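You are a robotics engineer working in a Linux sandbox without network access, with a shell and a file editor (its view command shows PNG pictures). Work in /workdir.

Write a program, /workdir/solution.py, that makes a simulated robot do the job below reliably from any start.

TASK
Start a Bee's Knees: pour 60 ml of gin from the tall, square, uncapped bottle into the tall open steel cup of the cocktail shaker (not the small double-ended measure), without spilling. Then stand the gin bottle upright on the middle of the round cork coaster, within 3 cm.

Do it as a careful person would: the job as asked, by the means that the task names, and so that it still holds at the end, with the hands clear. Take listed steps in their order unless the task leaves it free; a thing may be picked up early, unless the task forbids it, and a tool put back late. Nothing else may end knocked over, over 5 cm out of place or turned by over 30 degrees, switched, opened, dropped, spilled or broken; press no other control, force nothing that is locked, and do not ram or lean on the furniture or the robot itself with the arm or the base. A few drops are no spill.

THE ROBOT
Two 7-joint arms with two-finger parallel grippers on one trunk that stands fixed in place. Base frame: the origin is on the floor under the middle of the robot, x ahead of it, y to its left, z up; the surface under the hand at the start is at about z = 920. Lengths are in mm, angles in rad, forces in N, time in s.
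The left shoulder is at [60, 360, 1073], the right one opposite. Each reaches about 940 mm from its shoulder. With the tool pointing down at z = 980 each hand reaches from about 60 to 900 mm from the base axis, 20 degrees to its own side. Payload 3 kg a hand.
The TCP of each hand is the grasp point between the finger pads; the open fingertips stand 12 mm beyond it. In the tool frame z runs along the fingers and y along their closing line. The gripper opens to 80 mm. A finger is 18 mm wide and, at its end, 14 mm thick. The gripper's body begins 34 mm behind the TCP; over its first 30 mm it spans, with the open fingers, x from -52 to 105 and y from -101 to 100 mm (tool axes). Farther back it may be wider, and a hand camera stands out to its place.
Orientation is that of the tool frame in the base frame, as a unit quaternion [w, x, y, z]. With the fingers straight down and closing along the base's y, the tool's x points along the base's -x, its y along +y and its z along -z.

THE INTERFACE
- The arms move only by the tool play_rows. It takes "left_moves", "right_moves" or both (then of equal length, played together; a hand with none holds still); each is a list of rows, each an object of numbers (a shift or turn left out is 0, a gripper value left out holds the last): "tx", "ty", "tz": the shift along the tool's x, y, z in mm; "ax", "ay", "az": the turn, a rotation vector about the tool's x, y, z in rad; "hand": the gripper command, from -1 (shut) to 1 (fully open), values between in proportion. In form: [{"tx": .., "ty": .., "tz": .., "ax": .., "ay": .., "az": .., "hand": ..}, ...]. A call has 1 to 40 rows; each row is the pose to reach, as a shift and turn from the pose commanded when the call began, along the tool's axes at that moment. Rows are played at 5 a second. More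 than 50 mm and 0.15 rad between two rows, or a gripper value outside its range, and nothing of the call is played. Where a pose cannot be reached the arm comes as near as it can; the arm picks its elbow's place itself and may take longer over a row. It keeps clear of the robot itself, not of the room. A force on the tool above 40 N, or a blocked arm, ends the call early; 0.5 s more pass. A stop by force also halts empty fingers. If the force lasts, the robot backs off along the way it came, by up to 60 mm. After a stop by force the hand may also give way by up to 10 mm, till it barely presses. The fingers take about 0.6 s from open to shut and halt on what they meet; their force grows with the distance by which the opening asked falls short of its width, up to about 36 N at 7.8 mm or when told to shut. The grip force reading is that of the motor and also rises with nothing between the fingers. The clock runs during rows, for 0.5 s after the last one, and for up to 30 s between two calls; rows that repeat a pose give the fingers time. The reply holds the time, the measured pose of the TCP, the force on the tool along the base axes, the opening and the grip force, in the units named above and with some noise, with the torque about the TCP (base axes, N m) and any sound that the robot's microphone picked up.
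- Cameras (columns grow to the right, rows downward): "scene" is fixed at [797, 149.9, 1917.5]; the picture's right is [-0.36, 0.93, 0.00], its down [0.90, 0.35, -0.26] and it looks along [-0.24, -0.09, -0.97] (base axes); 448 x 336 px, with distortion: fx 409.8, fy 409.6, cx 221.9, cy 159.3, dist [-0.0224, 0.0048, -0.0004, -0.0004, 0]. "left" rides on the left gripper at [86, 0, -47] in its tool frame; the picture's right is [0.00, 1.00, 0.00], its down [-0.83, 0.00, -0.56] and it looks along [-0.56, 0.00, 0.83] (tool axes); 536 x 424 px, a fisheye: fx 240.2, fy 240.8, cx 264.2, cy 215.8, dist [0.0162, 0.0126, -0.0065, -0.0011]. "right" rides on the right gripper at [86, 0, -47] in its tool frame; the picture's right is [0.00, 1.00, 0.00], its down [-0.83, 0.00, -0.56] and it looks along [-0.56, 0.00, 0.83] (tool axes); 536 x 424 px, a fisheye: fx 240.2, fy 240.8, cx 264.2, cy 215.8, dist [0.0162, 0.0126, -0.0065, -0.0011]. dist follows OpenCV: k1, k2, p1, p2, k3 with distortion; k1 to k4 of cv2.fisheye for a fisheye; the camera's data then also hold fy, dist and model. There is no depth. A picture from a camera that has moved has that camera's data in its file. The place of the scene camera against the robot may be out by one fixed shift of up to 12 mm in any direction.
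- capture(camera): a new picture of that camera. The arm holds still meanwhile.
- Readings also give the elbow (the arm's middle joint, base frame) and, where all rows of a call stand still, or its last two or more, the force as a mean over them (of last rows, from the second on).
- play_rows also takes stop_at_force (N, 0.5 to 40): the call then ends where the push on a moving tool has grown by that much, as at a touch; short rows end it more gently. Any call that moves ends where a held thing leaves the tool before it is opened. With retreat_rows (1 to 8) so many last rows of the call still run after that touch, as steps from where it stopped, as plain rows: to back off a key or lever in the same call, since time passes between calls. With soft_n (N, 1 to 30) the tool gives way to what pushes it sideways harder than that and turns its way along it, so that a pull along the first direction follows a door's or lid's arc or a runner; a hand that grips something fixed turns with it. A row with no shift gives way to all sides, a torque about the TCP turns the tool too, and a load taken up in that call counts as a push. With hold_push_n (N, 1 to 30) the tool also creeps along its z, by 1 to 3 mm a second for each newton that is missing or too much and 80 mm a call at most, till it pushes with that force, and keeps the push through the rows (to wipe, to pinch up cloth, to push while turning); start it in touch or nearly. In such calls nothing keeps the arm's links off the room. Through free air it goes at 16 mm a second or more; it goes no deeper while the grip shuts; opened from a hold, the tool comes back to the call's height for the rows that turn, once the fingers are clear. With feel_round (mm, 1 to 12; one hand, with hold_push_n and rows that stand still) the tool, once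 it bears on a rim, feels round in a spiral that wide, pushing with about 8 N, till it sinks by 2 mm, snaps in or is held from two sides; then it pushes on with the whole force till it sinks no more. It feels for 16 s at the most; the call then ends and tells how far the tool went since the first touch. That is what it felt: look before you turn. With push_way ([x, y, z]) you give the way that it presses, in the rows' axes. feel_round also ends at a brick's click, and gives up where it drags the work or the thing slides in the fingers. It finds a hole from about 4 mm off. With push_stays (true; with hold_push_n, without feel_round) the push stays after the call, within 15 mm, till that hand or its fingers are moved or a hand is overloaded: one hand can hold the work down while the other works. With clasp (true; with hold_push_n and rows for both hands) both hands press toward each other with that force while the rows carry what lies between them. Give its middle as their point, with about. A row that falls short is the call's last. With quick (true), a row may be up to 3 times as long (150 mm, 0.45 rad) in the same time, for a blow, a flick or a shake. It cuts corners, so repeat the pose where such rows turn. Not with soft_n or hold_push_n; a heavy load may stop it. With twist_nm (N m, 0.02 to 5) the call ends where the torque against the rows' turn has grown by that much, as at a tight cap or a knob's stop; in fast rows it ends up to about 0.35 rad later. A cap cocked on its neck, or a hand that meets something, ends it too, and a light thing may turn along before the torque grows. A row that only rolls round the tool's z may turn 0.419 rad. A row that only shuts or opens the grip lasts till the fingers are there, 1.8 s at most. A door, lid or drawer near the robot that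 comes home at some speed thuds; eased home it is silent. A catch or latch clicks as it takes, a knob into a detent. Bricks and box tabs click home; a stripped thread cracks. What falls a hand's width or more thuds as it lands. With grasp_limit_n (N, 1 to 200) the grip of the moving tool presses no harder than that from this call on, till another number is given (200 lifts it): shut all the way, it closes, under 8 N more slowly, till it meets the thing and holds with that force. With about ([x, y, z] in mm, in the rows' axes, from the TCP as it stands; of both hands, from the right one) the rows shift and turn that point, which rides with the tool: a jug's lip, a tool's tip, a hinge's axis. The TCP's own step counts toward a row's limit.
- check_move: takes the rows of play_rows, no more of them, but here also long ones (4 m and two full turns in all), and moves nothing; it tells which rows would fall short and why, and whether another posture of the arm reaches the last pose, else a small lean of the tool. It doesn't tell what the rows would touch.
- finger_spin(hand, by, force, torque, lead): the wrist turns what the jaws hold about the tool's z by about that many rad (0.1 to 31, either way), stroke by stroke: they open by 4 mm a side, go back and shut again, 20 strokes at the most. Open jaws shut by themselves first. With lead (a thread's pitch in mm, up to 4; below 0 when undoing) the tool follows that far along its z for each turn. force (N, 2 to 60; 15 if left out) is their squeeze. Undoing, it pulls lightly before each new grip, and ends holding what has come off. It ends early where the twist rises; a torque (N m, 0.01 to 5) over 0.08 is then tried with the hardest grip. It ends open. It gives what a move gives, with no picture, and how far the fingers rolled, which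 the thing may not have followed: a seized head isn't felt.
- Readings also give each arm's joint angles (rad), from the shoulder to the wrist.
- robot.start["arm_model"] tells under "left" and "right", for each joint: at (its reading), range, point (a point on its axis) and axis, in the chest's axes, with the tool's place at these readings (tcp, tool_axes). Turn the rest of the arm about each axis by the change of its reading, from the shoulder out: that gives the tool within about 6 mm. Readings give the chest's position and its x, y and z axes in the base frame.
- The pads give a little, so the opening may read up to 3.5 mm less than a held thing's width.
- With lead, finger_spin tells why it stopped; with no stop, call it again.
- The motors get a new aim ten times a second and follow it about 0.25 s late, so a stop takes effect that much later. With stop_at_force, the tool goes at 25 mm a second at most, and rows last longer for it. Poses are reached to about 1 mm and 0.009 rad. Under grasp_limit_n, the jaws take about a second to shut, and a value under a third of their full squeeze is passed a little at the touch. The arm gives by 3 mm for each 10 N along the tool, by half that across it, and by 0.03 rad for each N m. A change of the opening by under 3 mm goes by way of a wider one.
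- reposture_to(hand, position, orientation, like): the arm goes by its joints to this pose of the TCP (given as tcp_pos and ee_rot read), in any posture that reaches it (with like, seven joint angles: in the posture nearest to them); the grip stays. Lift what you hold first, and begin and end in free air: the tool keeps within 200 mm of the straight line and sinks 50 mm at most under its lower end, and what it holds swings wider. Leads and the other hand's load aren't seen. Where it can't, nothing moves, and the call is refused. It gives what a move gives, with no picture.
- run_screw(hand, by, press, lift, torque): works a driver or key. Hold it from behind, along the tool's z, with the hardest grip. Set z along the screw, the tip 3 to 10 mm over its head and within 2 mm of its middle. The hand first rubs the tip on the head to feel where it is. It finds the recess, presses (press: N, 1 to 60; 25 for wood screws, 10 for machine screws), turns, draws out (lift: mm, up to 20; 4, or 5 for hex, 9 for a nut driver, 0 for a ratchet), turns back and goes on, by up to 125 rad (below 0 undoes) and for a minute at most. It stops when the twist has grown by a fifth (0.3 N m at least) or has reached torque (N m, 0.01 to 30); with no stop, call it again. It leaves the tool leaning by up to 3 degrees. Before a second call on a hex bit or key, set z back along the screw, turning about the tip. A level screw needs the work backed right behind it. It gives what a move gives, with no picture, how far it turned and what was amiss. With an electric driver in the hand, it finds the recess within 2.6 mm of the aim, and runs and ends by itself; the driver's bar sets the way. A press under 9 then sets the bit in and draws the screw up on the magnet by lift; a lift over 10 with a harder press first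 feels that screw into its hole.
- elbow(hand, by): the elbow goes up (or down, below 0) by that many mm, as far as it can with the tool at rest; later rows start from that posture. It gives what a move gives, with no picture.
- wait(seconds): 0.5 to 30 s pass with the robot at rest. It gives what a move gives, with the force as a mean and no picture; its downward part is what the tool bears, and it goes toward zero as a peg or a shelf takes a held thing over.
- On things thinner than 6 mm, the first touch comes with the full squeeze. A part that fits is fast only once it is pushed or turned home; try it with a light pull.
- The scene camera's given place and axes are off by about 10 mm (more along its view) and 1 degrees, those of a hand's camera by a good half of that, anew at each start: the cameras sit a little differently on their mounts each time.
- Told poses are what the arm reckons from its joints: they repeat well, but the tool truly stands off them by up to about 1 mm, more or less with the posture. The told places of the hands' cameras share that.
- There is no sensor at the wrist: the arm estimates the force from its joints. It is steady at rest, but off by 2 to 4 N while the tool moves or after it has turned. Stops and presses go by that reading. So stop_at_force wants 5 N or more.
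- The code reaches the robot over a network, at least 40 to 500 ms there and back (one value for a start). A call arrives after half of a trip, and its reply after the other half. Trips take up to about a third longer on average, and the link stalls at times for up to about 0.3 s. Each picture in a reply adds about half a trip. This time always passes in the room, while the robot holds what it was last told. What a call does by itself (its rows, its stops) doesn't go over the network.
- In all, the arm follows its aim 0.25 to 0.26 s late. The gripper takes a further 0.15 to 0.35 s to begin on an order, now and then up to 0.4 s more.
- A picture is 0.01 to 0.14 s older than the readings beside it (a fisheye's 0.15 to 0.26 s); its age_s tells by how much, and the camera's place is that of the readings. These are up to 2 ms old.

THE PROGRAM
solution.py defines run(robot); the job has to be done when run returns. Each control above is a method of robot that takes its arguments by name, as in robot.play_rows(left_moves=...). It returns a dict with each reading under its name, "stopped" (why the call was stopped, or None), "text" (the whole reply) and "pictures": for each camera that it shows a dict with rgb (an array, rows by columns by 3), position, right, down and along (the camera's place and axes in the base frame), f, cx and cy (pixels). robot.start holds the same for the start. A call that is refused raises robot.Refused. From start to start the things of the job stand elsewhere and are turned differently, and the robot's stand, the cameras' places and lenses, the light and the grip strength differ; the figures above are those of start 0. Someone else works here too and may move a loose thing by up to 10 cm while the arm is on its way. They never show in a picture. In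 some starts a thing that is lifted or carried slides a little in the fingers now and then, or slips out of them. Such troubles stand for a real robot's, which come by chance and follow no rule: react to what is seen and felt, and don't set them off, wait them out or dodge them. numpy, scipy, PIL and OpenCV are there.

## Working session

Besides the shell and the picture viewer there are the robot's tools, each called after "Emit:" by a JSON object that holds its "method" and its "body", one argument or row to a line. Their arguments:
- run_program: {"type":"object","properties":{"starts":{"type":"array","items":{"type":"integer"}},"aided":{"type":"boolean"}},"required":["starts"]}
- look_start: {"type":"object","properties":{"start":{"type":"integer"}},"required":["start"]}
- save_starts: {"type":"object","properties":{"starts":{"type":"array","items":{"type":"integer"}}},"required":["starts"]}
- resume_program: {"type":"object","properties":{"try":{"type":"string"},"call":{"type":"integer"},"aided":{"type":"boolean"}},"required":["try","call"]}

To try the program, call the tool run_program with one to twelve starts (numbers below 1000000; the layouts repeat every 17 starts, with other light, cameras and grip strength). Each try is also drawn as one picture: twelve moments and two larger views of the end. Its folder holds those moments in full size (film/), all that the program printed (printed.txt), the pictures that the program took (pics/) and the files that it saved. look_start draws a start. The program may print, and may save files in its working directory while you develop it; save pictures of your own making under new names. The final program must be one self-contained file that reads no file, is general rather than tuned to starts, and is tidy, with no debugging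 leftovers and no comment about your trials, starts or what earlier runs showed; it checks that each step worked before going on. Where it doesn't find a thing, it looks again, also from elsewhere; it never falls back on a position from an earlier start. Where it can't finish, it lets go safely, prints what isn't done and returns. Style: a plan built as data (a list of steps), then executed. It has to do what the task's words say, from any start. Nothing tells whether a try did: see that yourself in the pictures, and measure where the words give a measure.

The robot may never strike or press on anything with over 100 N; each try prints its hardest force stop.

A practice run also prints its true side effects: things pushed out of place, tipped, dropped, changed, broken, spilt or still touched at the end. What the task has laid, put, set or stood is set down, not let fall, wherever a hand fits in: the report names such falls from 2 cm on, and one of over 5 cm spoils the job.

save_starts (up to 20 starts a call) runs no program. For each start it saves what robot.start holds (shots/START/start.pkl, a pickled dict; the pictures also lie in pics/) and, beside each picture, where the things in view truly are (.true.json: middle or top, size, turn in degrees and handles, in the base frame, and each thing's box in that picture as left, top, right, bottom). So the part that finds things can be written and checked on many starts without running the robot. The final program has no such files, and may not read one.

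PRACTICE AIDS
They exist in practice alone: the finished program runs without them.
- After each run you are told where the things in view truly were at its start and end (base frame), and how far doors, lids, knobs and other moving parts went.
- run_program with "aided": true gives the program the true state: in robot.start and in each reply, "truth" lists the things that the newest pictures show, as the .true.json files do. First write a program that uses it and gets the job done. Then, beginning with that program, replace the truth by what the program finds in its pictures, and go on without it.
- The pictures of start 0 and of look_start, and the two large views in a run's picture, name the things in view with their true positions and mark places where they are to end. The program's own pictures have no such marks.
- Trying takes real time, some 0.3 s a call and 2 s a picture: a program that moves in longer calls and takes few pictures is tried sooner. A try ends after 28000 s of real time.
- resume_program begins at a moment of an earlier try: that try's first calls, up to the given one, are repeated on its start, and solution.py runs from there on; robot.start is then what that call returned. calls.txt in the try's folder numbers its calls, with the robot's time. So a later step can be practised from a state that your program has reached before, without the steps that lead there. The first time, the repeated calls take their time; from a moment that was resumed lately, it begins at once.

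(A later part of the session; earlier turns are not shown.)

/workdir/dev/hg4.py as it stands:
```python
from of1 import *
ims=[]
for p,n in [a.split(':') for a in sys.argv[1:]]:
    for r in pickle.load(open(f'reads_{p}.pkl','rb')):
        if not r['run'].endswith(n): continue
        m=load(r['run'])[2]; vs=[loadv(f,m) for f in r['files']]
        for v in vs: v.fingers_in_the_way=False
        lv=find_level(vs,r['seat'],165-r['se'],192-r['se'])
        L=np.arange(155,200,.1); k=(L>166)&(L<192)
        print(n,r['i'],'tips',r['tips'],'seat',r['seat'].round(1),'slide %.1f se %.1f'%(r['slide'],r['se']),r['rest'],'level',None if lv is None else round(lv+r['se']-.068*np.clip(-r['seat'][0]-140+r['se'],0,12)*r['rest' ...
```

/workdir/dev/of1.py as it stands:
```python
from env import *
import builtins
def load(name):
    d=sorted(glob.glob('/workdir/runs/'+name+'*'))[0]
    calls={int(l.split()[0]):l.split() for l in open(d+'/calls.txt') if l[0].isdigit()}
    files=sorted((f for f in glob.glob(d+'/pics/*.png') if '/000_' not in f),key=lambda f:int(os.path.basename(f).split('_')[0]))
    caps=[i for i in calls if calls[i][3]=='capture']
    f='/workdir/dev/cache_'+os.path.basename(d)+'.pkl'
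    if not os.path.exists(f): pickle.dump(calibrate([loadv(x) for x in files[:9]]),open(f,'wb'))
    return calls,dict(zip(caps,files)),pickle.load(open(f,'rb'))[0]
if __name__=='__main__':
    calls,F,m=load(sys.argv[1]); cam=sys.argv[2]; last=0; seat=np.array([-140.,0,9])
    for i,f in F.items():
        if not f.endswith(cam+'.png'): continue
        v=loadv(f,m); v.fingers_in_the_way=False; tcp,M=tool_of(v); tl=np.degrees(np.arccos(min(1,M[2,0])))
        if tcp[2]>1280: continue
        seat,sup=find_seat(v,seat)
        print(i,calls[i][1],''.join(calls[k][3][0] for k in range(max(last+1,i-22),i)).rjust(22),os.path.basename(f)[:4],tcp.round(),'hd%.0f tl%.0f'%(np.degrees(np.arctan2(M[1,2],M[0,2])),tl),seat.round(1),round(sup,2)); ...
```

View /workdir/runs/039_start640043/film.png

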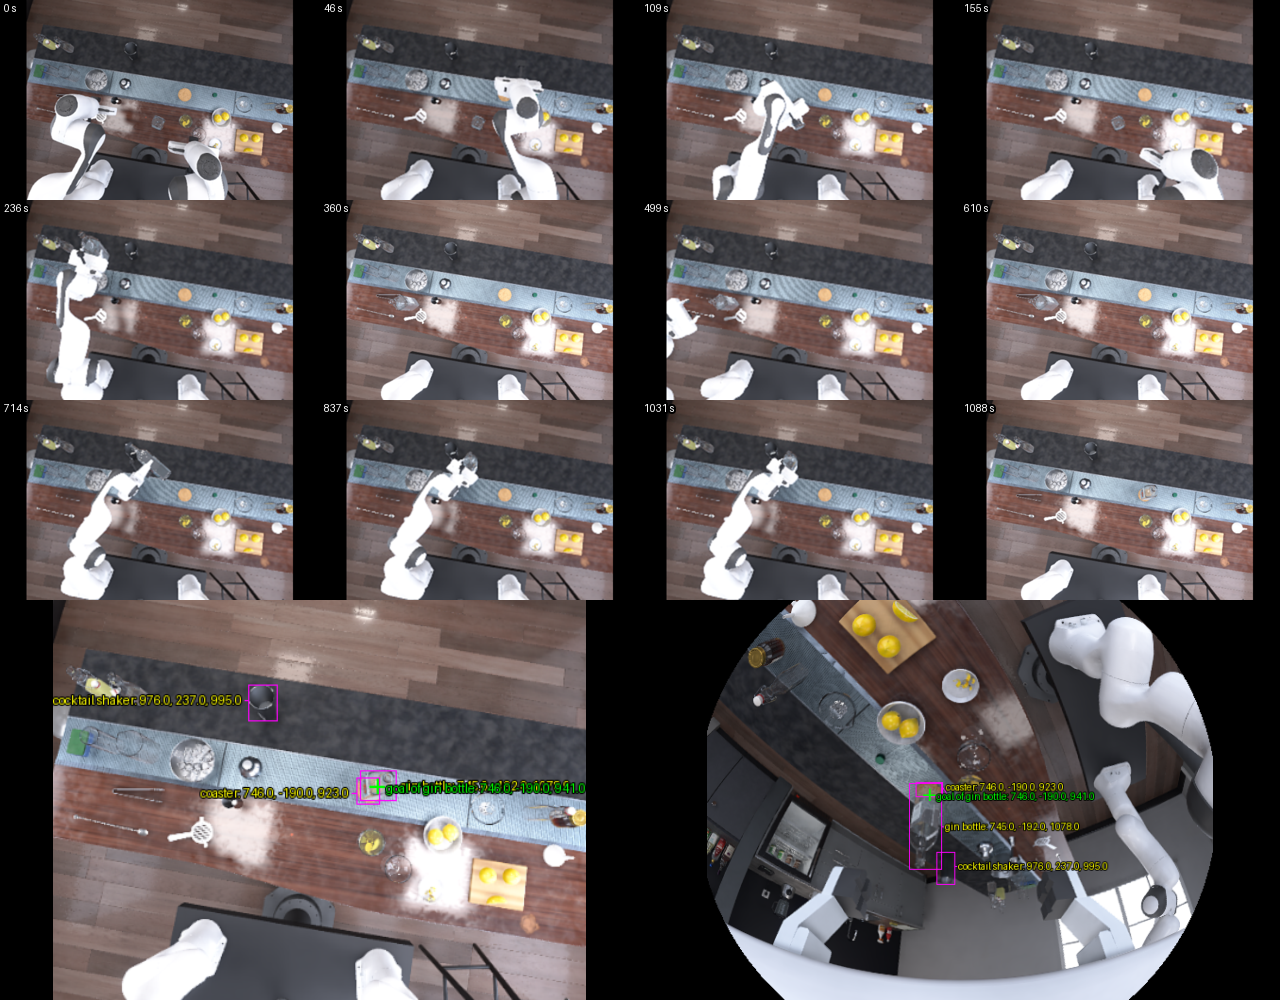

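```bash
cd /workdir/dev; timeout 400 python hg4.py 039:640041 039:640043 | grep -v READ | cut -c1-170; cd ..; cmp solution.py runs/039_start640045/solution.py && echo "solution.py is the tested file"; grep -n -i "truth\|pickle\|imread\|imwrite\|np.load\|np.save\|# DEV\|trial\|earlier run" solution.py; grep -n "#" solution.py | grep -v "# ----" | cut -c1-130
```

```text
640041 224 tips 0 seat [-138.9    0.     9. ] slide 6.2 se 3.3 True level 181.9 per view [185.9, 181.8, 181.4]
640041 248 tips 0 seat [-145.8   -0.1    8.6] slide -0.2 se 0.5 True level 185.6 per view [185.7, 185.5, 185.1]
640041 304 tips 1 seat [-138.6    0.1   17.2] slide 1.3 se 1.2 True level 181.3 per view [181.2, 180.4, 180.0]
640041 324 tips 0 seat [-140.3   -0.1   18.3] slide 12.7 se 0.6 True level 174.4 per view [181.3, 174.8, 171.8]
640041 364 tips 0 seat [-138.4   -0.1    6.5] slide 0.0 se 1.2 True level 181.2 per view [180.9, 180.8, 180.6]
640041 386 tips 1 seat [-149.7   -0.1    6.5] slide -0.2 se 0.9 True level 177.8 per view [178.1, 178.1, 178.1]
640041 417 tips 1 seat [-138.6    0.     9. ] slide 0.0 se 1.0 True level 175.6 per view [175.1, 175.1, 175.0]
640041 441 tips 1 seat [-137.9   -0.2    9.1] slide 1.7 se 3.2 True level 173.6 per view [173.3, 173.4, 172.6]
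640043 375 tips 0 seat [-140.2   -0.1    8.6] slide -0.5 se -0.6 True level 185.9 per view [185.3, 185.3, 184.8]
640043 397 tips 1 seat [-147.3    0.     8.9] slide 7.1 se -0.1 True level 173.4 per view [180.3, 173.3, 173.1]
640043 437 tips 0 seat [-131.3    1.4   10.7] slide 14.4 se 8.1 True level 179.3 per view [177.7, 178.3, 173.7]
640043 459 tips 0 seat [-145.9    0.1   12. ] slide 9.6 se -0.4 True level 170.1 per view [179.7, 170.3, 170.4]
640043 490 tips 0 seat [-140.4    0.1    9.1] slide 4.1 se -0.2 True level 179.4 per view [179.4, 179.0, 175.1]
640043 512 tips 0 seat [-149.8   -0.1    9.1] slide 0.1 se -0.4 True level 179.7 per view [179.9, 179.8, 179.6]
640043 534 tips 1 seat [-149.7    0.     9.2] slide 0.3 se -0.2 True level 175.5 per view [175.8, 175.4, 175.6]
640043 565 tips 1 seat [-140.     0.     8.6] slide 0.1 se 0.8 True level 174.5 per view [174.1, 174.1, 173.8]
640043 587 tips 1 seat [-143.8    0.1    9. ] slide -0.1 se 0.9 True level 174.4 per view [174.2, 174.2, 174.2]
640043 609 tips 1 seat [-144.5    0.1    9. ] slide -0.3 se -0.1 True level 172.1 per view [172.0, 171.9, 171.6]
solution.py is the tested file
22:WALL = 3.3              # the glass's thickness
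23:ML_PER_MM = 4.75        # of the level in the bottle
27:GRIP_HEIGHT = 140.0     # of the TCP over the bottle's foot
28:GRIP_SHORT = 9.0        # of the bottle's axis, so that the gripper's body stays off the glass
29:STAND_OFF = 65.0        # how far the hand backs away from its grip to be clear
30:HOVER_LIFT = 230.0      # how far it then rises to be clear of the bottle's top
31:CARRY_LIFT = 200.0      # of the bottle's foot over the counter
32:NECK_HEIGHT = 271.0     # where the bottle is taken to be turned
85:# Balls that cover the links, as (link, x, y, z, radius) from the shoulder with all joints
86:# at zero; y counts toward the robot's middle.
92:# Balls that cover the gripper with its camera, as (x, y, z, radius) in the tool frame.
96:# Balls that cover the held bottle, likewise.
225:    roll: np.ndarray        # the sense in which the wrist turns to pour
226:    can_rest: np.ndarray    # whether the bottle can be lowered onto the counter there
228:    lifted: np.ndarray      # with the bottle, over the place
229:    back: np.ndarray        # without it, backed off
230:    hover: np.ndarray       # over that
475:# The outline of an open finger's white side, which faces the camera, in the tool frame.
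742:# Height, half width and squareness (a superellipse's power) of the bottle's sections.
758:LEVELS = (145.0, 200.0)     # between which the gin's surface is looked for
851:    least: float            # the support from which on it counts as seen
1104:    # The meniscus shows as a band, whose middle and upper flank are the steadiest marks.
1260:    FLOW = 2.0              # ml for each row and each degree past that tilt
1261:    RUNS_ON = 0.7           # rows for which the gin runs while the bottle tips and comes back
1262:    ML_PER_DEGREE = 55.0    # that leave the bottle while that tilt grows by a degree
1267:        self.tipped = False     # since the last reading
1268:        self.portion = None     # the degrees and rows of that tip, if the bottle followed them
1313:READY_TILT = 76.0       # degrees, at which no gin runs yet
1316:PRIED_WIDTH = 75.45     # of the fingers when the bottle's weight has twisted them apart
1317:LEAN_PER_MM = 0.0018    # by which the bottle's foot swings toward the palm as it slides
1318:LEAST_LOAD = 6.0        # N that the hand bears when the bottle is off the counter
1327:        self.hand = self.hands[0]           # the one that works
1330:        self.seat = None                    # of the held bottle's foot, in the tool frame
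1331:        self.low = False                    # whether the empty hand is down by the bottle
1498:            hand.move(tcp, tool, step=4, stop_at_force=20)     # the pads may rub on the glass
1639:        self.hand.rest(2.0)     # till the gin has stopped sloshing
```

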